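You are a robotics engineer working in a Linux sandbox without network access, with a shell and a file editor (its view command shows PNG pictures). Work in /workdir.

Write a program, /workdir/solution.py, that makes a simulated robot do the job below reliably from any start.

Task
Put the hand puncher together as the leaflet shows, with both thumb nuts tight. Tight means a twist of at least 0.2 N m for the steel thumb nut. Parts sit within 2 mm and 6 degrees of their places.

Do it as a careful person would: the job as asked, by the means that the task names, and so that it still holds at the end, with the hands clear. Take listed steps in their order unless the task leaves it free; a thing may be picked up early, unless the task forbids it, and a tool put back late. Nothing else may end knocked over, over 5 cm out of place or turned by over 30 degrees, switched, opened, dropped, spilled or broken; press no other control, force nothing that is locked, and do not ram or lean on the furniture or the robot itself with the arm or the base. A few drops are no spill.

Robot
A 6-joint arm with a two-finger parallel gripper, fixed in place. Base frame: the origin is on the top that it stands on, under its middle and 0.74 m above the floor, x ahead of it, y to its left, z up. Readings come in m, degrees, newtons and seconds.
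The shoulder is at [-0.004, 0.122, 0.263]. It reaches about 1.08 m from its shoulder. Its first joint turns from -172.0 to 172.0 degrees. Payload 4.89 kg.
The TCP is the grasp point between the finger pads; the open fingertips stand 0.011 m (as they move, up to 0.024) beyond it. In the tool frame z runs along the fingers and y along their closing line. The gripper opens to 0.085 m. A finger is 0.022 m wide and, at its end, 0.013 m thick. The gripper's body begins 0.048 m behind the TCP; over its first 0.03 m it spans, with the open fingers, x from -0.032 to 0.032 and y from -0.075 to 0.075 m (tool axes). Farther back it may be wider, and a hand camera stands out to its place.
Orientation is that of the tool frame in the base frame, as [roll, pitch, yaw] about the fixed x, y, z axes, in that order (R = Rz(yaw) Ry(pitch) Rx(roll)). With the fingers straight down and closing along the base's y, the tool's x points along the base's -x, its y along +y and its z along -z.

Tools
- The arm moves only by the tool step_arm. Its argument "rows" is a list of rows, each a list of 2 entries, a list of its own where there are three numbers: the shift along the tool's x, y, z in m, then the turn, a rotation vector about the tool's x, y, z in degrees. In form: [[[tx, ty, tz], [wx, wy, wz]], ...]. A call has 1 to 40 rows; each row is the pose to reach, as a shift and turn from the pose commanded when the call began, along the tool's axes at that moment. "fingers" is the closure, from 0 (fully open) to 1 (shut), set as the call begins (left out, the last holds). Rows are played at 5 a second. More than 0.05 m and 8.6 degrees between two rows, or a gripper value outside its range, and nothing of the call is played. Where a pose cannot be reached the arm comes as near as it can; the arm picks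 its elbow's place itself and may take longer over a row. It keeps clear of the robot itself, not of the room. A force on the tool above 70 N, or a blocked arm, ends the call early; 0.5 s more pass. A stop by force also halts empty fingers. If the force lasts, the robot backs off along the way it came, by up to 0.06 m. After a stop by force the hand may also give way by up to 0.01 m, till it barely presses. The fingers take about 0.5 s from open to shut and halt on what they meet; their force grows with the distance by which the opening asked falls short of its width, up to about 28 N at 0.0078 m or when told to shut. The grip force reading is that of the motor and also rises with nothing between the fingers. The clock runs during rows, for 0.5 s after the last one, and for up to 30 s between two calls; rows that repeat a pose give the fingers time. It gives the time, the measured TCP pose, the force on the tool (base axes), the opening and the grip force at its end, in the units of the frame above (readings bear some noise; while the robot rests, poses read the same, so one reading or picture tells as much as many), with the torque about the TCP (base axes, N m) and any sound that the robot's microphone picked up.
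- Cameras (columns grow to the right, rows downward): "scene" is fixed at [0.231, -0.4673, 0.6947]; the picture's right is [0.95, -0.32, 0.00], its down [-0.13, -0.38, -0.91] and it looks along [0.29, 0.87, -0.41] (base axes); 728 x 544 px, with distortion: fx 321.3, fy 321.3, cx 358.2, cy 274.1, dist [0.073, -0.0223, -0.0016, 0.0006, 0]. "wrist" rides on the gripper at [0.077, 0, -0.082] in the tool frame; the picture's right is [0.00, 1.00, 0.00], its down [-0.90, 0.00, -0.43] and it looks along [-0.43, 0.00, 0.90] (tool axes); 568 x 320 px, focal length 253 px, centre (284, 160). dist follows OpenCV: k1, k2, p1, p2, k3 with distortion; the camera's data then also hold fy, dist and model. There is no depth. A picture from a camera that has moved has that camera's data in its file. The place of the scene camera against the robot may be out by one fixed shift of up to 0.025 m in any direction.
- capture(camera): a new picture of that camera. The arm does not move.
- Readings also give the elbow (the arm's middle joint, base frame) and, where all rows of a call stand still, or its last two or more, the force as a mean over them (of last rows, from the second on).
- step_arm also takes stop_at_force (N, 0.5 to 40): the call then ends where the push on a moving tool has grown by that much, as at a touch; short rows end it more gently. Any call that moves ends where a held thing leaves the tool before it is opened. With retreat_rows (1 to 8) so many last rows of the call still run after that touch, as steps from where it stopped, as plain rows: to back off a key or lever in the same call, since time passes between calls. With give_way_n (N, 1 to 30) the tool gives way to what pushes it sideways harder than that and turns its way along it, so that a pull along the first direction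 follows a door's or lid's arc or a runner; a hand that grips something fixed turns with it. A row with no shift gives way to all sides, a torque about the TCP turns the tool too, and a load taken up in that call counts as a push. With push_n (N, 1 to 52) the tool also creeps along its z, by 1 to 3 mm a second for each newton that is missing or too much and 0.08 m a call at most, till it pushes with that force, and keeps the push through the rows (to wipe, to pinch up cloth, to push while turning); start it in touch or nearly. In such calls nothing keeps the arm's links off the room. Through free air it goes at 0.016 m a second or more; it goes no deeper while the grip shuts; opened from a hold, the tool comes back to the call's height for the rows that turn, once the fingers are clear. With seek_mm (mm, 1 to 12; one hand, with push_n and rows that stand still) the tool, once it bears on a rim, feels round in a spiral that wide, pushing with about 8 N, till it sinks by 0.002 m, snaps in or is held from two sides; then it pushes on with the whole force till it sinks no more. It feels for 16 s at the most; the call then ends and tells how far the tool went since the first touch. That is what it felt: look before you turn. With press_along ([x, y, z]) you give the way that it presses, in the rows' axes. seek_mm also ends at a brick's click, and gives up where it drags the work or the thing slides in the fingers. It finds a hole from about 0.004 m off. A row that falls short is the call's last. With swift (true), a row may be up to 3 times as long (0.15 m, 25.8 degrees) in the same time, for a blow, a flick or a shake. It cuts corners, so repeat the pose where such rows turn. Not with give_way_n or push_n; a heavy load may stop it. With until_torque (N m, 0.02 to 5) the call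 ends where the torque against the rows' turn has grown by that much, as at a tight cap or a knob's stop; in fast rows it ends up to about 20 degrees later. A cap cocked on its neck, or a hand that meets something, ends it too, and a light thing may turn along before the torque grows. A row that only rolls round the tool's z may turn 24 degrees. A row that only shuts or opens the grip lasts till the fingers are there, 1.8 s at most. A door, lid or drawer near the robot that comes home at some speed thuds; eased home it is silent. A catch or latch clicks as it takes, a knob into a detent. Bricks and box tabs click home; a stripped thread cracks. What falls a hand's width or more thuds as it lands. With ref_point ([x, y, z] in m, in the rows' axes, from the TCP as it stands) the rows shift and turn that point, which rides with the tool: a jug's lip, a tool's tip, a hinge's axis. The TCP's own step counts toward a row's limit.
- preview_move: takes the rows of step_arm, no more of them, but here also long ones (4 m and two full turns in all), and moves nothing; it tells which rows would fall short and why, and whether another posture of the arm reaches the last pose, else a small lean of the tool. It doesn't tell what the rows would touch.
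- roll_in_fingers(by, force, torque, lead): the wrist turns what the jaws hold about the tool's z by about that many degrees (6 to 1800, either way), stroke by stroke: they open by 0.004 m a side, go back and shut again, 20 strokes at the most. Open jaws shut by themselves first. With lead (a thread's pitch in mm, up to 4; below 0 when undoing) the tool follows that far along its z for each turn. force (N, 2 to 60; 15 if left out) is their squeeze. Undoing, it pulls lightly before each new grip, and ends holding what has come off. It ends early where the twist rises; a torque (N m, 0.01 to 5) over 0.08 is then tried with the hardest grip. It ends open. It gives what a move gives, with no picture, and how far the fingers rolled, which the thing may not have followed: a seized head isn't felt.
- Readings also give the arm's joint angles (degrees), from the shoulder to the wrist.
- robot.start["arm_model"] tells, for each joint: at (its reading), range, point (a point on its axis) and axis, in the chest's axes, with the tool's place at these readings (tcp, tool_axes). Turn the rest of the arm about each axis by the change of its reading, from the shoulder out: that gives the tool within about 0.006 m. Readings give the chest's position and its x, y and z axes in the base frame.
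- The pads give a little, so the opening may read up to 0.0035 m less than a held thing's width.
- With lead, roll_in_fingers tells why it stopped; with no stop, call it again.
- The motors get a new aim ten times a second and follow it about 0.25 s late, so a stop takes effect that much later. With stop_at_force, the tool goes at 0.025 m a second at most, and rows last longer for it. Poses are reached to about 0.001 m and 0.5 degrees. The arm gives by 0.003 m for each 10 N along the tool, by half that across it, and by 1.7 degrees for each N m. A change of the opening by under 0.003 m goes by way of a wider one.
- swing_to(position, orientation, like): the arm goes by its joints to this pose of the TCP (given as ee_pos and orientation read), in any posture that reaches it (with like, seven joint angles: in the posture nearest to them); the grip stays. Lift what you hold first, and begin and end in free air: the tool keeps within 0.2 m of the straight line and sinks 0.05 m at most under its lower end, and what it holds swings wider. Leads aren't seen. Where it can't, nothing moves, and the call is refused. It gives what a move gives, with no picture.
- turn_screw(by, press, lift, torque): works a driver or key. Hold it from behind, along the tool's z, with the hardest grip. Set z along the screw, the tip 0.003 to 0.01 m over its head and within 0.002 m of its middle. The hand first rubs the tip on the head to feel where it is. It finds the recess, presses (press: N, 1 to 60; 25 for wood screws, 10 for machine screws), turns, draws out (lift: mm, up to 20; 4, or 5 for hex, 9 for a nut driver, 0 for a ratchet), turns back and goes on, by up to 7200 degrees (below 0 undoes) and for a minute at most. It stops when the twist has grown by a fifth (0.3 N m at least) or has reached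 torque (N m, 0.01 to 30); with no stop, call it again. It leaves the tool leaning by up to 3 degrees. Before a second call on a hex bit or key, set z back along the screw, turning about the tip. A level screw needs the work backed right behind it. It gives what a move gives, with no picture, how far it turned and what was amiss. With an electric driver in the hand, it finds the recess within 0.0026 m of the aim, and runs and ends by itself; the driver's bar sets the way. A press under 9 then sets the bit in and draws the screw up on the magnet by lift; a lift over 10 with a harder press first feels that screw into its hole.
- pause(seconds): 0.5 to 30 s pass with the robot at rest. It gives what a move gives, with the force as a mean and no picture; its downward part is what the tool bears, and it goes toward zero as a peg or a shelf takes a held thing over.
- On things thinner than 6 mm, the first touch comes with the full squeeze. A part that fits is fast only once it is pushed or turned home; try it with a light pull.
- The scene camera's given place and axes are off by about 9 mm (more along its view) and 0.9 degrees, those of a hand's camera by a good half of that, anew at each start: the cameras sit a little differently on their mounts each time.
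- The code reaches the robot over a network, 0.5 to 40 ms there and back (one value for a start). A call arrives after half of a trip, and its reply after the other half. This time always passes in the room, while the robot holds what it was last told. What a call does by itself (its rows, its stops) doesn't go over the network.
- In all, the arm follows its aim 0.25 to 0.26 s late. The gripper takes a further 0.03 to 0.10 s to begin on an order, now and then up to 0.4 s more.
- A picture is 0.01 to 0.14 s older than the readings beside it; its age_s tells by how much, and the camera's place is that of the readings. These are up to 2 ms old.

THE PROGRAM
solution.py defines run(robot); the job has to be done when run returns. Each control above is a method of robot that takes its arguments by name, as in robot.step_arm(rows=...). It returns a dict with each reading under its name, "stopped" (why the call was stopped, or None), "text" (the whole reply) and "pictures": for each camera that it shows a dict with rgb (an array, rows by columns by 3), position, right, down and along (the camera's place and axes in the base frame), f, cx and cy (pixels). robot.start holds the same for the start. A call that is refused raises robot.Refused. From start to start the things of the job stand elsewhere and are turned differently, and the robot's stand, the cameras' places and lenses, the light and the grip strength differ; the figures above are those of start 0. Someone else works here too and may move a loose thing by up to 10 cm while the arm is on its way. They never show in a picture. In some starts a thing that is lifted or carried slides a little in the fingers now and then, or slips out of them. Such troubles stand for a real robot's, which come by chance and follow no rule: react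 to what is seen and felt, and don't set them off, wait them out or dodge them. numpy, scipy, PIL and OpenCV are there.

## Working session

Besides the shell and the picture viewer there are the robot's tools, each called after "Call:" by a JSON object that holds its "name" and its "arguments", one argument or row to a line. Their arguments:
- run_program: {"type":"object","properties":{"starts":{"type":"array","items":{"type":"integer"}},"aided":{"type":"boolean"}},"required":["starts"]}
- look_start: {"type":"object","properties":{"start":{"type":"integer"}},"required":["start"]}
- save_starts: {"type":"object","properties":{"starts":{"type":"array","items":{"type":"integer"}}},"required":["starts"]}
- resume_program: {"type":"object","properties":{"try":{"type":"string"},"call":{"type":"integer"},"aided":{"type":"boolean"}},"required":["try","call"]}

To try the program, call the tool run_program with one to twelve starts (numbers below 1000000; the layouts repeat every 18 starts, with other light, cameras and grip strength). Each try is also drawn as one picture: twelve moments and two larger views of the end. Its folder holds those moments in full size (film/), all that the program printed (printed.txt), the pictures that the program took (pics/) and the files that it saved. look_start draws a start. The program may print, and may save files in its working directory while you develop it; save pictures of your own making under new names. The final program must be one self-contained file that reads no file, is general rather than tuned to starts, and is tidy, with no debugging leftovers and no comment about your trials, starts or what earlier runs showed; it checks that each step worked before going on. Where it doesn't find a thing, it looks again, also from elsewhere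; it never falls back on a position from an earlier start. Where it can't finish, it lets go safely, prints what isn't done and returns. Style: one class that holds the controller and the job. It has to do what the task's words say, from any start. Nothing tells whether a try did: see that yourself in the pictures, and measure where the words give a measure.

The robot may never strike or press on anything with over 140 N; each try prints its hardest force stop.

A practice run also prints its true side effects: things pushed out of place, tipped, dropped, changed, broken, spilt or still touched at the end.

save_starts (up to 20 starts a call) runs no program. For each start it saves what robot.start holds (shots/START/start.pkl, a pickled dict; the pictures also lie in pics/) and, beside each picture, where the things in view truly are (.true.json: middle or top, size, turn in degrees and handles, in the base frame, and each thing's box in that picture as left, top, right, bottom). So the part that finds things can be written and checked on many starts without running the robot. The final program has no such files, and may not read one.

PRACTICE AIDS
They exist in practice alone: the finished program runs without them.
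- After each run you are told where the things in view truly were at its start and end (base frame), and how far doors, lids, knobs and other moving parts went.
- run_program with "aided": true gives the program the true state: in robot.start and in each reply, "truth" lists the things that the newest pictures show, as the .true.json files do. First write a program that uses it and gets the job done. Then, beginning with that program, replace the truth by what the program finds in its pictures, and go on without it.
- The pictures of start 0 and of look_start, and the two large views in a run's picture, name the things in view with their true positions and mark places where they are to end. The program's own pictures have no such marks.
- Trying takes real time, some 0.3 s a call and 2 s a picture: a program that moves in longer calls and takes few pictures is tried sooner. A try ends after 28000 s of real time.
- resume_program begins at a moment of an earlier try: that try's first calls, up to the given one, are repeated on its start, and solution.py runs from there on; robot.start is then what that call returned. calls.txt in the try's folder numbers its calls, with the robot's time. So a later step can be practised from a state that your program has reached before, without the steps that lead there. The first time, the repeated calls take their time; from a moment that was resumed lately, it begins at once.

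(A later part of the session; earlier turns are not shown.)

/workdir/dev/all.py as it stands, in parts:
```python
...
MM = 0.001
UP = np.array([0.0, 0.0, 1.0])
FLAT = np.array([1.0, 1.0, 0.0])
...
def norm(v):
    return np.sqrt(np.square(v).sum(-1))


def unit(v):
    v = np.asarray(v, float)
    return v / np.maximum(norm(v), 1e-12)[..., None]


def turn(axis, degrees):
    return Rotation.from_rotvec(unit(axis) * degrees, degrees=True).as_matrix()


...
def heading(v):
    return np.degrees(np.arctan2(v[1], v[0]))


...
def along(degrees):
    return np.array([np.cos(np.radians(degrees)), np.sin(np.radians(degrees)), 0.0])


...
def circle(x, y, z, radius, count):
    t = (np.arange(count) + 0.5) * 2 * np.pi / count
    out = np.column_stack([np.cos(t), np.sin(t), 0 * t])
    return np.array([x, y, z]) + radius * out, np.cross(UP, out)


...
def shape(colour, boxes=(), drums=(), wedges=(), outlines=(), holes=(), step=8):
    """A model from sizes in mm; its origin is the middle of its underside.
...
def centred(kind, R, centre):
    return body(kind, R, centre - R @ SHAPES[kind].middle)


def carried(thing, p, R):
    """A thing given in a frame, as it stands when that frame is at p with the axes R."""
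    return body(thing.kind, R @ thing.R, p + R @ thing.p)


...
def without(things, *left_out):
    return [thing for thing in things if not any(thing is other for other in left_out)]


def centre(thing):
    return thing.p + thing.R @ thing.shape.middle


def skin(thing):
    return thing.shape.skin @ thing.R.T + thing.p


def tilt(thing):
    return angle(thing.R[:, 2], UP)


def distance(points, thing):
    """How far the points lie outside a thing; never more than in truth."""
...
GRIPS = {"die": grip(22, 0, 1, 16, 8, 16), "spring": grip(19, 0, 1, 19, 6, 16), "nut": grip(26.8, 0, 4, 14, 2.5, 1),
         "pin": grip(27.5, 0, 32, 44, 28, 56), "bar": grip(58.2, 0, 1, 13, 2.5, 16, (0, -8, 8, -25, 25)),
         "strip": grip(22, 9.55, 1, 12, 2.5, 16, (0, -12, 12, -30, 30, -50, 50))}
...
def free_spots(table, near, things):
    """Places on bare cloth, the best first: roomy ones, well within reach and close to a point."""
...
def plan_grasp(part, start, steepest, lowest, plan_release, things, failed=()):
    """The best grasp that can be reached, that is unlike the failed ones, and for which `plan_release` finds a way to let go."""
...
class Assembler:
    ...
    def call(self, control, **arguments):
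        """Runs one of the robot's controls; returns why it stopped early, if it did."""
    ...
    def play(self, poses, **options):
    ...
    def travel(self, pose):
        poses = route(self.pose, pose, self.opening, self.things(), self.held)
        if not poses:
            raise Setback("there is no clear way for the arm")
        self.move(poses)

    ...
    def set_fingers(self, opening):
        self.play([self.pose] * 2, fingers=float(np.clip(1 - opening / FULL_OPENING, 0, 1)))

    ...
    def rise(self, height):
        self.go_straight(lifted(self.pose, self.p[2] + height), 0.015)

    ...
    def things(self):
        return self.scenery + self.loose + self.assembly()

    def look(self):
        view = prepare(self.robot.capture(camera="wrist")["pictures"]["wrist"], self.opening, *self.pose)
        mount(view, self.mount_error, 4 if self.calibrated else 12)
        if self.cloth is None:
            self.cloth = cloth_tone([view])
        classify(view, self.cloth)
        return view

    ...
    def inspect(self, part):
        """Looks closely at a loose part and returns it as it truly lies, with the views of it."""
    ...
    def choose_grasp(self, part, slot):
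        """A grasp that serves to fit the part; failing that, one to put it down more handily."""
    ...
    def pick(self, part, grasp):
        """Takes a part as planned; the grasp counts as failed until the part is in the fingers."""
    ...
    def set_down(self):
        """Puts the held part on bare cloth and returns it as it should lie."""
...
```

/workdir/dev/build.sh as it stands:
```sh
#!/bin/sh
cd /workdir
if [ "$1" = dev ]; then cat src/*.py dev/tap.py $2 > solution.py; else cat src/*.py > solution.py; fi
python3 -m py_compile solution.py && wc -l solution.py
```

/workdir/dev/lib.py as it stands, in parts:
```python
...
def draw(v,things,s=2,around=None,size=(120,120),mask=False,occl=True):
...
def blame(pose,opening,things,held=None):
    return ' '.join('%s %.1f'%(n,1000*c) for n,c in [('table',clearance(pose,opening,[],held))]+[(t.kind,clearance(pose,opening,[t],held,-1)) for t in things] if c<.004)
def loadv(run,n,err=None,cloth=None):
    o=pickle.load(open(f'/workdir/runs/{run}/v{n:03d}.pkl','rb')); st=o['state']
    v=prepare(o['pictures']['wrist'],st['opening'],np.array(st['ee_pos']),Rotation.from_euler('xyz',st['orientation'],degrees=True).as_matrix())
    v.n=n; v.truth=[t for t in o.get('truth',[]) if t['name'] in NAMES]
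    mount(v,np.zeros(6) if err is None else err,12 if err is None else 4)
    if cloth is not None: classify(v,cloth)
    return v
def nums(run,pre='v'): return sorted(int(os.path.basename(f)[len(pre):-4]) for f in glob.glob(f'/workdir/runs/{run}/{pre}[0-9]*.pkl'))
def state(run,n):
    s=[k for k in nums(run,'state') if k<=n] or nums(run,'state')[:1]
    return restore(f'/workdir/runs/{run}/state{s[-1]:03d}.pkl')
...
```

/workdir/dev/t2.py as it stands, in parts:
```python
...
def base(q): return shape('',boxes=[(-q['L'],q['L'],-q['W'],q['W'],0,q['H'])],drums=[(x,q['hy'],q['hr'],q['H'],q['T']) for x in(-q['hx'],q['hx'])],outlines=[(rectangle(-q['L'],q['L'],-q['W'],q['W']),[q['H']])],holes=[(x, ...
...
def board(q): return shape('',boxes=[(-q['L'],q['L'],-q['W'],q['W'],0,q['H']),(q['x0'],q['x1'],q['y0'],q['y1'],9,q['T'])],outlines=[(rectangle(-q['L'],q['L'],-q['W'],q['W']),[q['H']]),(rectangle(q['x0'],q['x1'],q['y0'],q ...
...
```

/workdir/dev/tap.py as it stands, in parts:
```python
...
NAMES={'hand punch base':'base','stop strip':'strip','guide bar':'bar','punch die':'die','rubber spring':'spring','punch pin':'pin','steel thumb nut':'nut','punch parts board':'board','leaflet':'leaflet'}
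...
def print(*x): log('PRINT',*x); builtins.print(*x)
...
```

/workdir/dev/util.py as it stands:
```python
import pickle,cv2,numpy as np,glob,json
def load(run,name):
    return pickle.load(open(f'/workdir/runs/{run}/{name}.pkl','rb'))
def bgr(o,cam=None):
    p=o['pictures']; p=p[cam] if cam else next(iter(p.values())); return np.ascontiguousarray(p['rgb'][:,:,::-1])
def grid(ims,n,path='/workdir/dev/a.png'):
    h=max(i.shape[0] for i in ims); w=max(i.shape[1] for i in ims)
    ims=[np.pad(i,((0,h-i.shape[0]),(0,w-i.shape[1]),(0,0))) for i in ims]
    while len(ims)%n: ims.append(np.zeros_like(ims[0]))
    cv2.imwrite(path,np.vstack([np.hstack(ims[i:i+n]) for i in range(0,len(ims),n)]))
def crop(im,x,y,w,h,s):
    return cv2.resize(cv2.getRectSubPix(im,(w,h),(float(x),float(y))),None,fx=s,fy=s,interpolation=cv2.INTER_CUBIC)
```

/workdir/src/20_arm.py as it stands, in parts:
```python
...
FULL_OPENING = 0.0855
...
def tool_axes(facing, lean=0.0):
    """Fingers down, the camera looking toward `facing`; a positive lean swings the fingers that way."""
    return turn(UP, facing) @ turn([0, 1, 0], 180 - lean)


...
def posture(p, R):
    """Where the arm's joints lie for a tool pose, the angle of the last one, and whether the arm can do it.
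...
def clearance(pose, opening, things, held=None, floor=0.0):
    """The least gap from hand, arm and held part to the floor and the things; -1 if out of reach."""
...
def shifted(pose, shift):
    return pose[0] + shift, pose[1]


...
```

Call:
{"name": "run_program", "arguments": {
  "starts": [128,129,130,131,132,133,134,135,136,137,138,139],
  "aided": true
}}

```text
start 128: the program ran to its end; ended at 1182 s after 436 calls; force stops 0; side effects: none; picture: runs/031_start128/film.png
truly, at the start (base frame, m): hand punch base middle [0.541, -0.181, 0.027], turned -40.0 degrees; stop strip middle [0.902, -0.59, 0.014], turned 135.0 degrees; guide bar middle [0.756, -0.559, 0.016], turned 135.0 degrees; punch die middle [0.744, -0.627, 0.009], turned -57.0 degrees; rubber spring middle [0.601, -0.418, 0.01], turned 167.0 degrees; punch pin middle [0.556, -0.448, 0.024], turned 158.0 degrees; punch die middle [0.646, -0.318, 0.009], turned 143.0 degrees; rubber spring middle [0.825, -0.489, 0.019], turned -92.0 degrees; punch pin middle [0.924, -0.497, 0.033], turned 89.0 degrees; steel thumb nut middle [0.584, -0.334, 0.008], turned 81.0 degrees; steel thumb nut middle [0.696, -0.242, 0.008], turned -34.0 degrees; plate cleaner cap middle [0.198, -0.58, 0.231], turned 150.0 degrees; plate cleaner flip lid middle [0.183, -0.606, 0.254], turned to 125.0 degrees (shut 0.0, open 140.0); plate cleaner bottle middle [0.198, -0.58, 0.119], turned 150.0 degrees; large printing plate middle [0.084, -0.305, 0.0], turned 135.0 degrees; leaflet middle [0.529, -0.66, 0.133], turned 141.0 degrees
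truly, at the end (base frame, m): hand punch base middle [0.54, -0.181, 0.027], turned -40.0 degrees; stop strip middle [0.548, -0.171, 0.024], turned -40.0 degrees; guide bar middle [0.543, -0.179, 0.038], turned -40.0 degrees; rubber spring middle [0.505, -0.17, 0.052], turned -172.0 degrees; punch pin middle [0.505, -0.171, 0.056], turned 178.0 degrees; rubber spring middle [0.557, -0.214, 0.052], turned -92.0 degrees; punch pin middle [0.557, -0.215, 0.056], turned 88.0 degrees; steel thumb nut middle [0.494, -0.114, 0.052], turned 65.0 degrees; steel thumb nut middle [0.614, -0.214, 0.052], turned -60.0 degrees
truly, parts that move: plate cleaner flip lid turns from 0 (shut) to 140 (open) degrees: 125 at the start, 125 to 125 on the way, 125 at the end
Setback: the strip is no longer in the fingers.
The hand puncher is assembled and both nuts are tight.

start 129: the program ran to its end; ended at 1313 s after 500 calls; force stops 0; side effects: none; picture: runs/031_start129/film.png
truly, at the start (base frame, m): hand punch base middle [0.445, 0.005, 0.027], turned -162.0 degrees; stop strip middle [0.93, 0.017, 0.016], turned 180.0 degrees; guide bar middle [0.965, -0.087, 0.016], turned 175.0 degrees; punch die middle [0.928, 0.065, 0.018], turned -64.0 degrees; rubber spring middle [0.739, 0.126, 0.01], turned -54.0 degrees; punch pin middle [0.906, 0.127, 0.024], turned 117.0 degrees; punch die middle [1.113, 0.048, 0.009], turned -151.0 degrees; rubber spring middle [0.64, 0.124, 0.01], turned -109.0 degrees; punch pin middle [0.636, -0.094, 0.024], turned -41.0 degrees; steel thumb nut middle [0.642, -0.006, 0.008], turned 168.0 degrees; steel thumb nut middle [0.762, -0.144, 0.008], turned -23.0 degrees
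truly, at the end (base frame, m): hand punch base middle [0.443, 0.007, 0.027], turned -163.0 degrees; stop strip middle [0.447, -0.005, 0.024], turned -163.0 degrees; guide bar middle [0.444, 0.003, 0.038], turned -163.0 degrees; punch pin middle [0.407, 0.011, 0.056], turned 94.0 degrees; punch pin middle [0.472, 0.031, 0.056], turned -24.0 degrees; steel thumb nut middle [0.524, 0.009, 0.052], turned 143.0 degrees; steel thumb nut middle [0.375, -0.038, 0.052], turned -54.0 degrees; plate cleaner cap middle [0.55, -0.47, 0.231], turned -165.0 degrees
truly, parts that move: plate cleaner flip lid turns from 0 (shut) to 140 (open) degrees: 125 at the start, 125 to 125 on the way, 125 at the end
Setback: the bar is no longer in the fingers.
Setback: the bar is no longer in the fingers.
The hand puncher is assembled and both nuts are tight.

start 130: the program ran to its end; ended at 960 s after 327 calls; force stops 0; side effects: none; picture: runs/031_start130/film.png
truly, at the start (base frame, m): hand punch base middle [0.493, 0.013, 0.027], turned -94.0 degrees; stop strip middle [0.88, 0.004, 0.016], turned 178.0 degrees; guide bar middle [0.985, -0.077, 0.016], turned 178.0 degrees; punch die middle [0.765, -0.207, 0.009], turned 43.0 degrees; rubber spring middle [0.797, -0.053, 0.019], turned 84.0 degrees; punch pin middle [0.792, 0.061, 0.033], turned 130.0 degrees; punch die middle [0.676, 0.121, 0.009], turned 46.0 degrees; rubber spring middle [1.027, 0.075, 0.01], turned -103.0 degrees; punch pin middle [0.65, -0.052, 0.024], turned 14.0 degrees; steel thumb nut middle [0.797, -0.149, 0.008], turned 170.0 degrees; steel thumb nut middle [0.623, -0.117, 0.008], turned -34.0 degrees; punch parts board middle [0.84, -0.002, 0.021], turned 178.0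 degrees; leaflet middle [0.807, -0.356, 0.133], turned -177.0 degrees; plate cleaner cap middle [0.5, -0.47, 0.231], turned -165.0 degrees; plate cleaner flip lid middle [0.508, -0.499, 0.254], turned to 125.0 degrees (shut 0.0, open 140.0); plate cleaner bottle middle [0.5, -0.47, 0.119], turned -165.0 degrees
truly, at the end (base frame, m): hand punch base middle [0.49, 0.014, 0.027], turned -94.0 degrees; stop strip middle [0.502, 0.013, 0.024], turned -94.0 degrees; guide bar middle [0.492, 0.013, 0.038], turned -94.0 degrees; rubber spring middle [0.477, 0.048, 0.052], turned 91.0 degrees; punch pin middle [0.472, -0.02, 0.056], turned 117.0 degrees; rubber spring middle [0.472, -0.02, 0.052], turned -157.0 degrees; punch pin middle [0.477, 0.049, 0.056], turned 20.0 degrees; steel thumb nut middle [0.506, -0.065, 0.052], turned 129.0 degrees; steel thumb nut middle [0.517, 0.09, 0.052], turned 130.0 degrees; plate cleaner cap middle [0.5, -0.47, 0.231], turned -165.0 degrees; plate cleaner flip lid middle [0.508, -0.499, 0.254], turned to 125.0 degrees (shut 0.0, open 140.0)
truly, parts that move: plate cleaner flip lid turns from 0 (shut) to 140 (open) degrees: 125 at the start, 125 to 125 on the way, 125 at the end
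The hand puncher is assembled and both nuts are tight.

start 131: the program ran to its end; ended at 1368 s after 516 calls; force stops 0; side effects: none; picture: runs/031_start131/film.png
truly, at the start (base frame, m): hand punch base middle [0.546, 0.025, 0.027], turned -90.0 degrees; stop strip middle [1.054, 0.067, 0.012], turned -173.0 degrees; guide bar middle [0.929, -0.124, 0.012], turned -9.0 degrees; punch die middle [0.804, -0.114, 0.009], turned 95.0 degrees; rubber spring middle [0.866, 0.052, 0.019], turned 155.0 degrees; punch pin middle [0.776, -0.04, 0.033], turned -70.0 degrees; punch die middle [0.971, 0.009, 0.018], turned 83.0 degrees; rubber spring middle [0.836, -0.02, 0.019], turned 111.0 degrees; punch pin middle [0.639, -0.077, 0.024], turned 161.0 degrees; steel thumb nut middle [0.792, 0.052, 0.017], turned 72.0 degrees; steel thumb nut middle [0.911, -0.031, 0.017], turned 111.0 degrees
truly, at the end (base frame, m): hand punch base middle [0.542, 0.025, 0.027], turned -91.0 degrees; stop strip middle [0.555, 0.026, 0.024], turned -91.0 degrees; guide bar middle [0.545, 0.025, 0.038], turned -91.0 degrees; rubber spring middle [0.526, -0.009, 0.052], turned 141.0 degrees; punch pin middle [0.526, -0.009, 0.056], turned -81.0 degrees; rubber spring middle [0.528, 0.059, 0.052], turned 121.0 degrees; punch pin middle [0.528, 0.059, 0.056], turned 170.0 degrees; steel thumb nut middle [0.565, 0.103, 0.052], turned 170.0 degrees; steel thumb nut middle [0.563, -0.053, 0.052], turned 33.0 degrees
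truly, parts that move: plate cleaner flip lid turns from 0 (shut) to 140 (open) degrees: 125 at the start, 125 to 125 on the way, 125 at the end
Setback: the nut is no longer in the fingers.
Setback: the nut is no longer in the fingers.
The hand puncher is assembled and both nuts are tight.

start 132: the program ran to its end; ended at 1214 s after 445 calls; force stops 0; side effects: none; picture: runs/031_start132/film.png
truly, at the start (base frame, m): hand punch base middle [0.486, -0.025, 0.027], turned 122.0 degrees; stop strip middle [0.953, 0.035, 0.016], turned -178.0 degrees; guide bar middle [0.955, -0.043, 0.016], turned -178.0 degrees; punch die middle [0.908, -0.14, 0.009], turned -157.0 degrees; rubber spring middle [0.724, 0.054, 0.01], turned -43.0 degrees; punch pin middle [0.7, 0.105, 0.024], turned 149.0 degrees; punch die middle [1.101, 0.108, 0.009], turned -56.0 degrees; rubber spring middle [0.61, 0.088, 0.01], turned -105.0 degrees; punch pin middle [0.768, -0.117, 0.024], turned -179.0 degrees; steel thumb nut middle [0.642, 0.041, 0.008], turned -143.0 degrees; steel thumb nut middle [0.853, -0.154, 0.008], turned -90.0 degrees
truly, at the end (base frame, m): hand punch base middle [0.483, -0.026, 0.027], turned 121.0 degrees; stop strip middle [0.472, -0.032, 0.024], turned 121.0 degrees; guide bar middle [0.481, -0.028, 0.038], turned 121.0 degrees; rubber spring middle [0.479, 0.011, 0.052], turned -64.0 degrees; punch pin middle [0.514, -0.047, 0.056], turned 130.0 degrees; rubber spring middle [0.514, -0.048, 0.052], turned -124.0 degrees; punch pin middle [0.478, 0.011, 0.056], turned -176.0 degrees; steel thumb nut middle [0.505, -0.104, 0.052], turned 175.0 degrees; steel thumb nut middle [0.424, 0.03, 0.052], turned -114.0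 degrees
truly, parts that move: plate cleaner flip lid turns from 0 (shut) to 140 (open) degrees: 125 at the start, 125 to 125 on the way, 125 at the end
Setback: the nut is no longer in the fingers.
The hand puncher is assembled and both nuts are tight.

start 133: the program ran to its end; ended at 1049 s after 368 calls; force stops 0; side effects: none; picture: runs/031_start133/film.png
truly, at the start (base frame, m): hand punch base middle [0.484, 0.069, 0.027], turned 16.0 degrees; stop strip middle [0.986, -0.139, 0.007], turned -178.0 degrees; guide bar middle [0.936, -0.038, 0.016], turned 176.0 degrees; punch die middle [0.742, 0.058, 0.012], turned -110.0 degrees; rubber spring middle [0.912, 0.034, 0.019], turned -71.0 degrees; punch pin middle [0.662, -0.028, 0.024], turned -137.0 degrees; punch die middle [1.113, 0.061, 0.009], turned -83.0 degrees; rubber spring middle [0.591, -0.144, 0.01], turned 102.0 degrees; punch pin middle [0.54, -0.05, 0.024], turned -72.0 degrees; steel thumb nut middle [0.719, -0.044, 0.008], turned -156.0 degrees; steel thumb nut middle [0.834, -0.126, 0.008], turned 2.0 degrees; plate cleaner cap middle [0.55, -0.47, 0.231], turned -165.0 degrees; plate cleaner flip lid middle [0.558, -0.499, 0.254], turned to 125.0 degrees (shut 0.0, open 140.0); plate cleaner bottle middle [0.55, -0.47, 0.119], turned -165.0 degrees; large printing plate middle [0.276, -0.356, 0.0], turned -180.0 degrees; leaflet middle [0.821, -0.295, 0.133], turned 177.0 degrees
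truly, at the end (base frame, m): hand punch base middle [0.483, 0.07, 0.027], turned 16.0 degrees; stop strip middle [0.479, 0.083, 0.024], turned 16.0 degrees; guide bar middle [0.481, 0.073, 0.038], turned 16.0 degrees; rubber spring middle [0.519, 0.066, 0.052], turned -77.0 degrees; punch pin middle [0.519, 0.066, 0.056], turned -121.0 degrees; rubber spring middle [0.454, 0.046, 0.052], turned 119.0 degrees; punch pin middle [0.454, 0.047, 0.056], turned -55.0 degrees; steel thumb nut middle [0.402, 0.069, 0.052], turned 174.0 degrees; steel thumb nut middle [0.551, 0.113, 0.052], turned 118.0 degrees
truly, parts that move: plate cleaner flip lid turns from 0 (shut) to 140 (open) degrees: 125 at the start, 125 to 125 on the way, 125 at the end
The hand puncher is assembled and both nuts are tight.

start 134: the program ran to its end; ended at 1020 s after 355 calls; force stops 0; side effects: none; picture: runs/031_start134/film.png
truly, at the start (base frame, m): hand punch base middle [0.559, 0.039, 0.027], turned -179.0 degrees; stop strip middle [0.93, 0.017, 0.016], turned 180.0 degrees; guide bar middle [0.93, -0.061, 0.016], turned 180.0 degrees; punch die middle [0.815, -0.129, 0.009], turned -104.0 degrees; rubber spring middle [0.663, -0.073, 0.01], turned -152.0 degrees; punch pin middle [0.704, -0.145, 0.024], turned 72.0 degrees; punch die middle [1.063, -0.02, 0.009], turned 4.0 degrees; rubber spring middle [0.675, 0.122, 0.01], turned -78.0 degrees; punch pin middle [0.939, 0.105, 0.033], turned 131.0 degrees; steel thumb nut middle [0.535, -0.055, 0.008], turned -6.0 degrees; steel thumb nut middle [0.716, -0.092, 0.008], turned -46.0 degrees; punch parts board middle [0.89, 0.01, 0.021], turned 180.0 degrees
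truly, at the end (base frame, m): hand punch base middle [0.558, 0.04, 0.027], turned 180.0 degrees; stop strip middle [0.558, 0.028, 0.024], turned 180.0 degrees; guide bar middle [0.557, 0.037, 0.038], turned 179.0 degrees; rubber spring middle [0.524, 0.055, 0.052], turned -154.0 degrees; punch pin middle [0.591, 0.055, 0.056], turned 92.0 degrees; rubber spring middle [0.591, 0.055, 0.052], turned -76.0 degrees; punch pin middle [0.524, 0.056, 0.056], turned 130.0 degrees; steel thumb nut middle [0.636, 0.018, 0.052], turned 50.0 degrees; steel thumb nut middle [0.48, 0.018, 0.052], turned -85.0 degrees
truly, parts that move: plate cleaner flip lid turns from 0 (shut) to 140 (open) degrees: 125 at the start, 125 to 125 on the way, 125 at the end
The hand puncher is assembled and both nuts are tight.

start 135: the program ran to its end; ended at 1038 s after 532 calls; force stops 0; side effects: none; picture: runs/031_start135/film.png
truly, at the start (base frame, m): hand punch base middle [0.526, -0.163, 0.027], turned 106.0 degrees; stop strip middle [0.811, -0.504, 0.016], turned 135.0 degrees; guide bar middle [0.729, -0.594, 0.014], turned -42.0 degrees; punch die middle [0.879, -0.626, 0.009], turned -162.0 degrees; rubber spring middle [0.589, -0.326, 0.01], turned -49.0 degrees; punch pin middle [0.585, -0.499, 0.024], turned 5.0 degrees; punch die middle [0.938, -0.563, 0.011], turned -139.0 degrees; rubber spring middle [0.643, -0.38, 0.01], turned 112.0 degrees; punch pin middle [0.487, -0.299, 0.024], turned -31.0 degrees; steel thumb nut middle [0.745, -0.284, 0.008], turned -43.0 degrees; steel thumb nut middle [0.416, -0.369, 0.008], turned 9.0 degrees; punch parts board middle [0.778, -0.481, 0.021], turned 135.0 degrees
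truly, at the end (base frame, m): hand punch base middle [0.526, -0.163, 0.027], turned 106.0 degrees; stop strip middle [0.811, -0.504, 0.016], turned 135.0 degrees; guide bar middle [0.365, -0.319, 0.007], turned -120.0 degrees; punch die middle [0.855, -0.689, 0.009], turned -164.0 degrees; rubber spring middle [0.589, -0.326, 0.01], turned -49.0 degrees; punch pin middle [0.585, -0.499, 0.024], turned 5.0 degrees; punch die middle [0.55, -0.191, 0.02], turned -160.0 degrees; rubber spring middle [0.643, -0.38, 0.01], turned 112.0 degrees; punch pin middle [0.487, -0.299, 0.024], turned -31.0 degrees; steel thumb nut middle [0.745, -0.284, 0.008], turned -43.0 degrees; steel thumb nut middle [0.416, -0.369, 0.008], turned 9.0 degrees
Setback: the die is not between the fingers.
Setback: the die cannot be grasped as it lies.
Setback: the die cannot be grasped as it lies.
Setback: the die cannot be grasped as it lies.
Setback: the die cannot be grasped as it lies.
Setback: the die cannot be grasped as it lies.
Setback: the die cannot be grasped as it lies.
Not done: fit a die, fit a strip, fit a bar, fit a nut, fit a nut, fit a spring, fit a spring, fit a pin, fit a pin, tighten a nut, tighten a nut.

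start 136: the program ran to its end; ended at 1062 s after 353 calls; force stops 0; side effects: none; picture: runs/031_start136/film.png
truly, at the start (base frame, m): hand punch base middle [0.317, -0.317, 0.027], turned 157.0 degrees; stop strip middle [0.674, -0.615, 0.016], turned 136.0 degrees; guide bar middle [0.589, -0.719, 0.013], turned -55.0 degrees; punch die middle [0.66, -0.538, 0.018], turned -36.0 degrees; rubber spring middle [0.741, -0.608, 0.019], turned -41.0 degrees; punch pin middle [0.47, -0.651, 0.024], turned -24.0 degrees; punch die middle [0.646, -0.474, 0.018], turned -159.0 degrees; rubber spring middle [0.691, -0.696, 0.019], turned 102.0 degrees; punch pin middle [0.726, -0.544, 0.033], turned -178.0 degrees; steel thumb nut middle [0.763, -0.764, 0.008], turned -103.0 degrees; steel thumb nut middle [0.413, -0.442, 0.008], turned -99.0 degrees
truly, at the end (base frame, m): hand punch base middle [0.316, -0.315, 0.027], turned 157.0 degrees; stop strip middle [0.312, -0.327, 0.024], turned 156.0 degrees; guide bar middle [0.315, -0.317, 0.038], turned 156.0 degrees; rubber spring middle [0.353, -0.314, 0.052], turned -62.0 degrees; punch pin middle [0.353, -0.315, 0.056], turned -19.0 degrees; rubber spring middle [0.291, -0.288, 0.052], turned -156.0 degrees; punch pin middle [0.291, -0.287, 0.056], turned 154.0 degrees; steel thumb nut middle [0.236, -0.304, 0.052], turned 126.0 degrees; steel thumb nut middle [0.379, -0.366, 0.052], turned -128.0 degrees
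The hand puncher is assembled and both nuts are tight.

start 137: the program ran to its end; ended at 1215 s after 585 calls; force stops 0; side effects: hp die1 on the floor; picture: runs/031_start137/film.png
truly, at the start (base frame, m): hand punch base middle [0.425, -0.266, 0.027], turned 121.0 degrees; stop strip middle [0.753, -0.563, 0.016], turned -51.0 degrees; guide bar middle [0.685, -0.63, 0.016], turned 135.0 degrees; punch die middle [0.699, -0.442, 0.018], turned -55.0 degrees; rubber spring middle [0.566, -0.612, 0.01], turned -134.0 degrees; punch pin middle [0.625, -0.676, 0.024], turned -115.0 degrees; punch die middle [0.518, -0.524, 0.012], turned -135.0 degrees; rubber spring middle [0.575, -0.43, 0.01], turned -11.0 degrees; punch pin middle [0.465, -0.458, 0.024], turned -105.0 degrees; steel thumb nut middle [0.835, -0.688, 0.008], turned 153.0 degrees; steel thumb nut middle [0.902, -0.601, 0.008], turned -96.0 degrees; punch parts board middle [0.707, -0.552, 0.021], turned 135.0 degrees; leaflet middle [0.452, -0.718, 0.133], turned 141.0 degrees
truly, at the end (base frame, m): hand punch base middle [0.425, -0.266, 0.027], turned 121.0 degrees; stop strip middle [0.753, -0.563, 0.016], turned -51.0 degrees; guide bar middle [0.685, -0.63, 0.016], turned 135.0 degrees; punch die middle [0.455, -0.288, 0.02], turned -55.0 degrees; rubber spring middle [0.566, -0.612, 0.01], turned -134.0 degrees; punch pin middle [0.625, -0.676, 0.024], turned -115.0 degrees; rubber spring middle [0.575, -0.43, 0.01], turned -11.0 degrees; punch pin middle [0.465, -0.458, 0.024], turned -105.0 degrees; steel thumb nut middle [0.835, -0.688, 0.008], turned 153.0 degrees; steel thumb nut middle [0.902, -0.601, 0.008], turned -96.0 degrees
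Setback: the die is no longer in the fingers.
Setback: no loose die was found.
Setback: no loose die was found.
Setback: no loose die was found.
Setback: no loose die was found.
Setback: no loose die was found.
Setback: no loose die was found.
Setback: no loose die was found.
Not done: fit a die, fit a strip, fit a bar, fit a nut, fit a nut, fit a spring, fit a spring, fit a pin, fit a pin, tighten a nut, tighten a nut.

start 138: the program ran to its end; ended at 1030 s after 363 calls; force stops 0; side effects: none; picture: runs/031_start138/film.png
truly, at the start (base frame, m): hand punch base middle [0.492, -0.282, 0.027], turned -92.0 degrees; stop strip middle [0.741, -0.575, 0.016], turned 135.0 degrees; guide bar middle [0.685, -0.63, 0.016], turned 135.0 degrees; punch die middle [0.813, -0.719, 0.009], turned -87.0 degrees; rubber spring middle [0.653, -0.327, 0.01], turned -23.0 degrees; punch pin middle [0.611, -0.397, 0.024], turned 120.0 degrees; punch die middle [0.899, -0.598, 0.009], turned -25.0 degrees; rubber spring middle [0.495, -0.509, 0.01], turned 25.0 degrees; punch pin middle [0.55, -0.455, 0.024], turned -43.0 degrees; steel thumb nut middle [0.388, -0.424, 0.008], turned -33.0 degrees; steel thumb nut middle [0.509, -0.613, 0.008], turned 119.0 degrees; plate cleaner cap middle [0.127, -0.651, 0.231], turned 150.0 degrees; large printing plate middle [0.013, -0.376, 0.0], turned 135.0 degrees; plate cleaner bottle middle [0.127, -0.651, 0.119], turned 150.0 degrees; plate cleaner flip lid middle [0.112, -0.676, 0.254], turned to 125.0 degrees (shut 0.0, open 140.0)
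truly, at the end (base frame, m): hand punch base middle [0.49, -0.282, 0.027], turned -91.0 degrees; stop strip middle [0.503, -0.283, 0.024], turned -92.0 degrees; guide bar middle [0.493, -0.283, 0.038], turned -91.0 degrees; rubber spring middle [0.475, -0.248, 0.052], turned -35.0 degrees; punch pin middle [0.476, -0.249, 0.056], turned 128.0 degrees; rubber spring middle [0.474, -0.316, 0.052], turned 32.0 degrees; punch pin middle [0.474, -0.316, 0.056], turned -35.0 degrees; steel thumb nut middle [0.514, -0.205, 0.052], turned -35.0 degrees; steel thumb nut middle [0.51, -0.361, 0.052], turned 88.0 degrees
truly, parts that move: plate cleaner flip lid turns from 0 (shut) to 140 (open) degrees: 125 at the start, 125 to 125 on the way, 125 at the end
The hand puncher is assembled and both nuts are tight.

start 139: the program ran to its end; ended at 1155 s after 413 calls; force stops 0; side effects: none; picture: runs/031_start139/film.png
truly, at the start (base frame, m): hand punch base middle [0.478, 0.027, 0.027], turned 42.0 degrees; stop strip middle [0.931, 0.038, 0.016], turned 178.0 degrees; guide bar middle [0.951, -0.036, 0.016], turned 1.0 degrees; punch die middle [0.847, -0.147, 0.009], turned 61.0 degrees; rubber spring middle [0.638, -0.143, 0.01], turned -33.0 degrees; punch pin middle [0.974, 0.109, 0.033], turned -98.0 degrees; punch die middle [1.103, 0.116, 0.009], turned 126.0 degrees; rubber spring middle [0.705, -0.091, 0.01], turned -36.0 degrees; punch pin middle [0.761, 0.119, 0.033], turned -27.0 degrees; steel thumb nut middle [0.676, -0.003, 0.008], turned 9.0 degrees; steel thumb nut middle [0.647, 0.11, 0.008], turned -179.0 degrees; plate cleaner cap middle [0.55, -0.47, 0.231], turned -165.0 degrees; plate cleaner flip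 lid middle [0.558, -0.499, 0.254], turned to 125.0 degrees (shut 0.0, open 140.0); large printing plate middle [0.276, -0.356, 0.0], turned -180.0 degrees; plate cleaner bottle middle [0.55, -0.47, 0.119], turned -165.0 degrees
truly, at the end (base frame, m): hand punch base middle [0.474, 0.029, 0.027], turned 43.0 degrees; stop strip middle [0.466, 0.037, 0.025], turned 43.0 degrees; guide bar middle [0.473, 0.03, 0.038], turned 43.0 degrees; rubber spring middle [0.46, -0.006, 0.052], turned -31.0 degrees; punch pin middle [0.509, 0.04, 0.056], turned -114.0 degrees; rubber spring middle [0.509, 0.04, 0.052], turned -33.0 degrees; punch pin middle [0.461, -0.006, 0.056], turned -43.0 degrees; steel thumb nut middle [0.516, 0.098, 0.052], turned -7.0 degrees; steel thumb nut middle [0.403, -0.009, 0.052], turned 143.0 degrees
truly, parts that move: plate cleaner flip lid turns from 0 (shut) to 140 (open) degrees: 125 at the start, 125 to 125 on the way, 125 at the end
Setback: the die is not between the fingers.
The hand puncher is assembled and both nuts are tight.
```

```bash
cd /workdir && python3 dev/sum.py 031 | grep -v "survey"
```

```text
128 #97 215s PRINT Setback: the strip is no longer in the fingers.
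129 #142 303s PRINT Setback: the bar is no longer in the fingers.
129 #210 420s PRINT Setback: the bar is no longer in the fingers.
131 #174 409s PRINT Setback: the nut is no longer in the fingers.
131 #266 591s PRINT Setback: the nut is no longer in the fingers.
132 #197 553s PRINT Setback: the nut is no longer in the fingers.
135 #53 inspect !!die 0.64 t0/90 d[-282.2 269.0 -2.5]
135 #74 166s seated ok | support 0.89 colour 0.63 !!die t0/180 d[0.6 -0.4 -0.6] off [ 0.21  0.27 -0.53] cpu0
135 #84 185s PRINT Setback: the die is not between the fingers.
135 #101 214s seated ok | support 0.87 colour 0.75 !!die t0/180 d[0.3 -0.5 -0.2] off [ 0.05  0.38 -0.16] cpu0
135 #133 284s choose_grasp None cpu1
135 #157 346s choose_grasp None cpu1
135 #157 346s PRINT Setback: the die cannot be grasped as it lies.
135 #173 375s seated ok | support 0.86 colour 0.75 !!die t0/180 d[0.4 -0.5 -0.2] off [ 0.12  0.36 -0.08] cpu0
135 #220 468s choose_grasp None cpu1
135 #220 468s PRINT Setback: the die cannot be grasped as it lies.
135 #237 496s seated ok | support 0.85 colour 0.75 !!die t0/180 d[0.0 -0.7 -0.8] off [-0.1   0.11 -0.69] cpu0
135 #299 612s choose_grasp None cpu1
135 #299 612s PRINT Setback: the die cannot be grasped as it lies.
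135 #314 637s seated ok | support 0.87 colour 0.77 !!die t1/180 d[0.2 -0.8 -0.6] off [ 0.07  0.02 -0.5 ] cpu0
135 #376 750s choose_grasp None cpu1
135 #376 750s PRINT Setback: the die cannot be grasped as it lies.
135 #391 776s seated ok | support 0.87 colour 0.75 !!die t0/180 d[0.1 -0.7 -0.9] off [-0.07  0.09 -0.76] cpu0
135 #453 891s choose_grasp None cpu1
135 #453 891s PRINT Setback: the die cannot be grasped as it lies.
135 #468 916s seated ok | support 0.87 colour 0.74 !!die t0/180 d[0.4 -0.4 -0.4] off [ 0.27  0.34 -0.28] cpu0
135 #530 1031s choose_grasp None cpu1
135 #530 1031s PRINT Setback: the die cannot be grasped as it lies.
135 #532 1038s PRINT Not done: fit a die, fit a strip, fit a bar, fit a nut, fit a nut, fit a spring, fit a spring, fit a pin, fit a p
137 #43 102s PRINT Setback: the die is no longer in the fingers.
137 #44 104s     SOUND ['heard: thud, thud, thud, thud']
137 #45 106s     SOUND ['heard: thud, thud']
137 #143 342s PRINT Setback: no loose die was found.
137 #218 502s PRINT Setback: no loose die was found.
137 #291 662s PRINT Setback: no loose die was found.
137 #364 792s PRINT Setback: no loose die was found.
137 #437 922s PRINT Setback: no loose die was found.
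137 #510 1051s PRINT Setback: no loose die was found.
137 #583 1181s PRINT Setback: no loose die was found.
137 #585 1215s PRINT Not done: fit a die, fit a strip, fit a bar, fit a nut, fit a nut, fit a spring, fit a spring, fit a pin, fit a p
138 #207 570s pick support 0.39 open 26.2 cpu0
139 #40 94s PRINT Setback: the die is not between the fingers.
```

```bash
cd /workdir && cut -c1-220 runs/031_start137/log.txt | sed -n 3,12p; cd dev; cat > t58.py <<'E'
from lib import *
run='031_start135'; n=220
a=state(run,n); part=[t for t in a.loose if t.kind=='die'][0]
print(part.p,norm(part.p),[(t.kind,round(distance(skin(part),t).min(),3)) for t in a.things() if t is not part])
v=loadv(run,[k for k in nums(run) if k<=n][-1],a.mount_error,a.cloth)
a.pose=(v.tool_p,v.tool_R)
print(a.choose_grasp(part,None))
for way in range(-80,10,15):
  for lean in (30,45,60):
    R=tool_axes(way,lean); pose=(centre(part)+.008*UP-.012*R[:,2],R); A=posture(*pose)
    print(way,lean,'span %.3f'%A.span,blame(pose,.036,without(a.things(),part)) if A.possible else '')
w=loadv(run,[k for k in nums(run) if k<=n-20][-1],a.mount_error,a.cloth)
cv2.imwrite('a.png',np.vstack([draw(v,a.things(),s=1.5)]))
E
python3 t58.py
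```

```text
#30 49s survey board 0.78 t0/0 d[0.0 0.7 -0.5] y-0.0, leaflet 0.87 t0/0 d[0.2 -3.0 -0.5] y-0.1, strip 0.89 t0/0 d[0.5 0.0 -0.5] y0.1, bar 0.86 t0/0 d[-0.2 0.2 0.0] y-0.0, spring 0.88 t0/0 d[0.8 0.7 0.0], spring 0.83 t0/0
#34 86s inspect die 0.84 t37/34 d[-0.8 0.0 0.7] r0.74 cpu2
#34 86s choose_grasp direct False lean 19 slant 18 open 36 cost 0.80 cpu0
#42 99s see_held [-0.7  -0.05  0.82] [-0.01  0.99 -0.  ] model: die t36/34 d[0.2 0.2 0.9] open 21.5 cpu0
#42 99s pick support 0.60 open 21.5 cpu0
#42 99s     route 4 32 46 48 37 30 30 14 11 10 10
#43 102s     step_arm  stopped in row 11: the held thing left the tool; the commanded pose is  [ 0.2 -0.4  0.4]
#43 102s PRINT Setback: the die is no longer in the fingers.
#44 104s     SOUND ['heard: thud, thud, thud, thud']
#45 106s     SOUND ['heard: thud, thud']
[ 0.856 -0.689  0.   ] 1.0984057245781673 [('board', np.float64(0.041)), ('leaflet', np.float64(0.104)), ('clutter', np.float64(0.41)), ('strip', np.float64(0.068)), ('bar', np.float64(0.569)), ('spring', np.float64(0.429)), ('spring', np.float64(0.355)), ('pin', np.float64(0.512)), ('pin', np.float64(0.306)), ('nut', np.float64(0.519)), ('nut', np.float64(0.396)), ('base', np.float64(0.486)), ('die', np.float64(0.562))]
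(None, False)
-80 30 span 0.860 
-80 45 span 0.842 
-80 60 span 0.846 
-65 30 span 0.844 
-65 45 span 0.820 
-65 60 span 0.819 
-50 30 span 0.834 
-50 45 span 0.806 table 1.0 board -3.2 leaflet -6.6
-50 60 span 0.802 table -28.4 board -44.0 leaflet -40.0 strip -10.8 pin -27.3
-35 30 span 0.832 
-35 45 span 0.803 table 1.0 board -3.2 leaflet -42.8
-35 60 span 0.798 table -28.4 board -38.9 leaflet -85.8 pin -27.6
-20 30 span 0.838 
-20 45 span 0.810 table 1.0 leaflet -74.2
-20 60 span 0.808 table -28.4 board 1.6 leaflet -126.1 clutter 3.1 pin -8.2
-5 30 span 0.852 
-5 45 span 0.827 
-5 60 span 0.827 
```

View /workdir/runs/031_start137/film/02_*.png

```text
The path /workdir/runs/031_start137/film/02_*.png does not exist. Please provide a valid path.
```

```bash
cd /workdir && ls runs/031_start137/film runs/031_start135/film | tr '\n' ' '; cd dev; cat > t59.py <<'E'
from lib import *
def plan(run,n,extra=(),path=None):
    a=state(run,n); S=700; im=np.full((620,760,3),255,np.uint8)
    c0=a.board.p*.5+a.base.p*.5
    def px(p): return np.int32(np.column_stack([380+(p[...,0].ravel()-c0[0])*S,310-(p[...,1].ravel()-c0[1])*S]))
    for q in px(a.table.cells): cv2.circle(im,tuple(q.tolist()),2,(215,205,215),-1)
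    col=dict(base=(200,80,0),board=(90,170,220),leaflet=(160,160,160),clutter=(200,200,200),strip=(120,120,120),bar=(60,60,60),die=(0,160,200),nut=(128,128,128),spring=(0,0,220),pin=(0,0,0))
    for t in a.things():
        for h in t.shape.hulls: cv2.polylines(im,[cv2.convexHull(px(h@t.R.T+t.p))],True,col[t.kind],1)
    if path is not None: cv2.polylines(im,[px(path)],False,(0,160,0),2)
    return im
if __name__=='__main__':
    cv2.imwrite('a.png',np.hstack([plan('031_start137',34),plan('031_start135',220)]))
E
python3 t59.py
```

```text
runs/031_start135/film: 00_0s.png 01_26s.png 02_96s.png 03_128s.png 04_166s.png 05_209s.png 06_341s.png 07_421s.png 08_543s.png 09_675s.png 10_933s.png 11_1038s.png  runs/031_start137/film: 00_0s.png 01_27s.png 02_89s.png 03_113s.png 04_144s.png 05_211s.png 06_332s.png 07_437s.png 08_597s.png 09_770s.png 10_1015s.png 11_1215s.png 
```

View /workdir/dev/a.png

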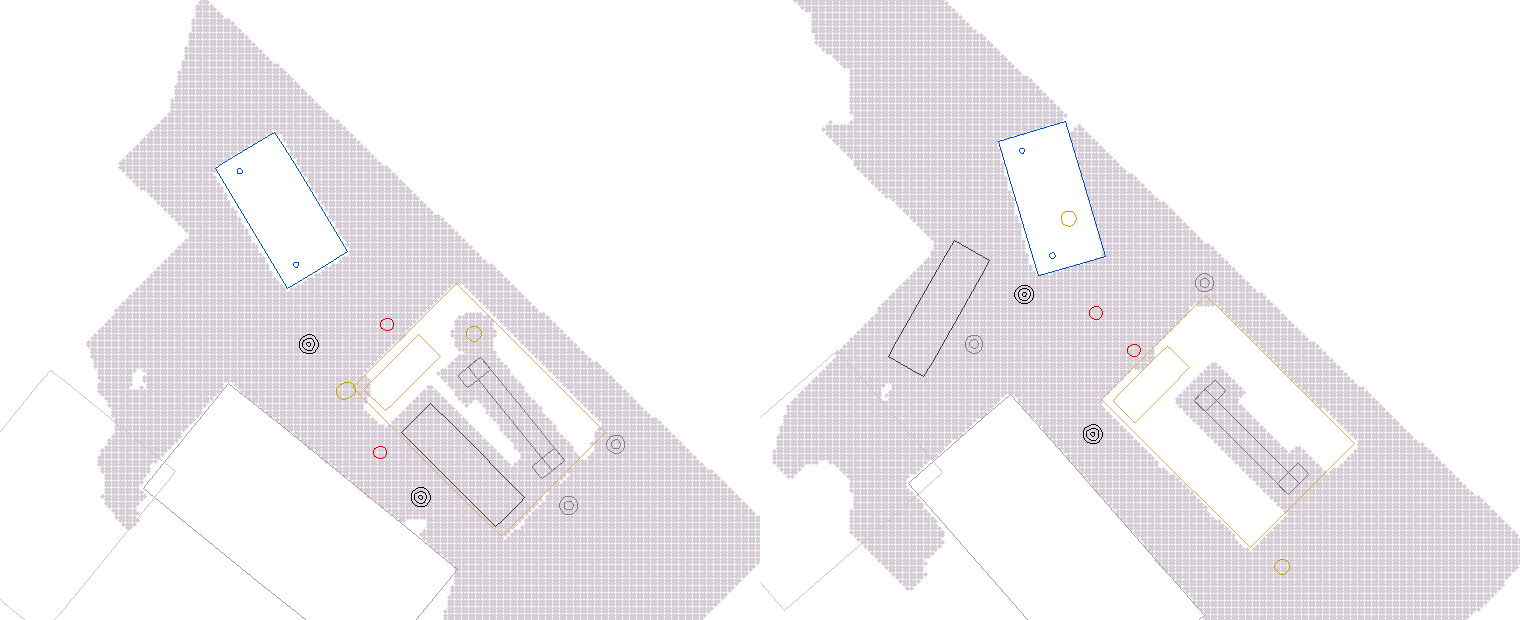

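```bash
cd /workdir && cat > dev/lab7.py <<'E'

RNG=np.random.default_rng()
def assemble(self):
    o=open('drops.txt','a')
    for trial in range(22):
        parts=[p for p in self.loose if p.shape.round and norm(p.p)<1.0 and tilt(p)%179<2]
        if not parts or getattr(self,'count',0)>=16: return
        part=parts[RNG.integers(len(parts))]
        part=self.inspect(part)
        if tilt(part)%179>2: continue
        others=without(self.things(),part)
        grasp=plan_grasp(part,self.pose,10,GRIPS[part.kind].lowest,lambda held,start:Record(cost=0),others)
        if not grasp: self.loose=without(self.loose,part)+[part]; continue
        self.pick(part,grasp)
        spot=free_spots(self.table,self.base.p+0.2*unit(self.board.p-self.base.p),self.things())[0]
        h=RNG.choice([5,10,20,45])*MM; lean=RNG.choice([0,0,15,35]); step=RNG.choice([.013,.013,.006])
        R=tool_axes(heading(spot),lean); pt=carried(self.held,np.zeros(3),R); foot=centre(pt)*FLAT+skin(pt)[:,2].min()*UP
        way=along(RNG.uniform(0,360))
        a=(spot-foot+h*UP-way*step*1.5,R)
        if min(clearance(shifted(a,way*step*k),self.opening+.012,self.things()) for k in (0,3))<.002: self.set_down(); continue
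        self.travel(a)
        kind=self.held.kind; w=self.opening; self.held=None
        self.play([shifted(a,way*step*k) for k in (1,2,3)],fingers=float(1-(w+.012)/FULL_OPENING))
        self.rise(.06); self.set_fingers(FULL_OPENING)
        known=[centre(t) for t in self.loose if t.kind==kind]
        self.travel((spot-.1*unit(spot)+.35*UP,tool_axes(heading(spot)))); self.call('pause',seconds=2); self.look()
        c=[t for t in TAP.truth if NAMES[t['name']]==kind and all(norm(np.array(t['centre'])-k)>.012 for k in known) and t['centre'][2]>-.01]
        self.count=getattr(self,'count',0)+1
        if c:
            t=min(c,key=lambda t:norm(np.array(t['centre'])-spot)); d=norm((np.array(t['centre'])-spot)*FLAT)
            builtins.print(kind,round(h/MM),lean,round(step/MM),round(d/MM),round(t['tilt']),file=o,flush=True)
            if t['tilt']%179<2: self.loose.append(centred(kind,turn([1,0,0],t['tilt']),np.array(t['centre'])))
            else: self.loose.append(centred(kind,turn([1,0,0],90),np.array(t['centre'])))
        else: builtins.print(kind,round(h/MM),lean,round(step/MM),999,0,file=o,flush=True)
Assembler.assemble=assemble
Assembler.review_all=lambda s:None
Assembler.undone=lambda s:[]
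E
dev/build.sh dev dev/lab7.py
```

```text
1831 solution.py
```

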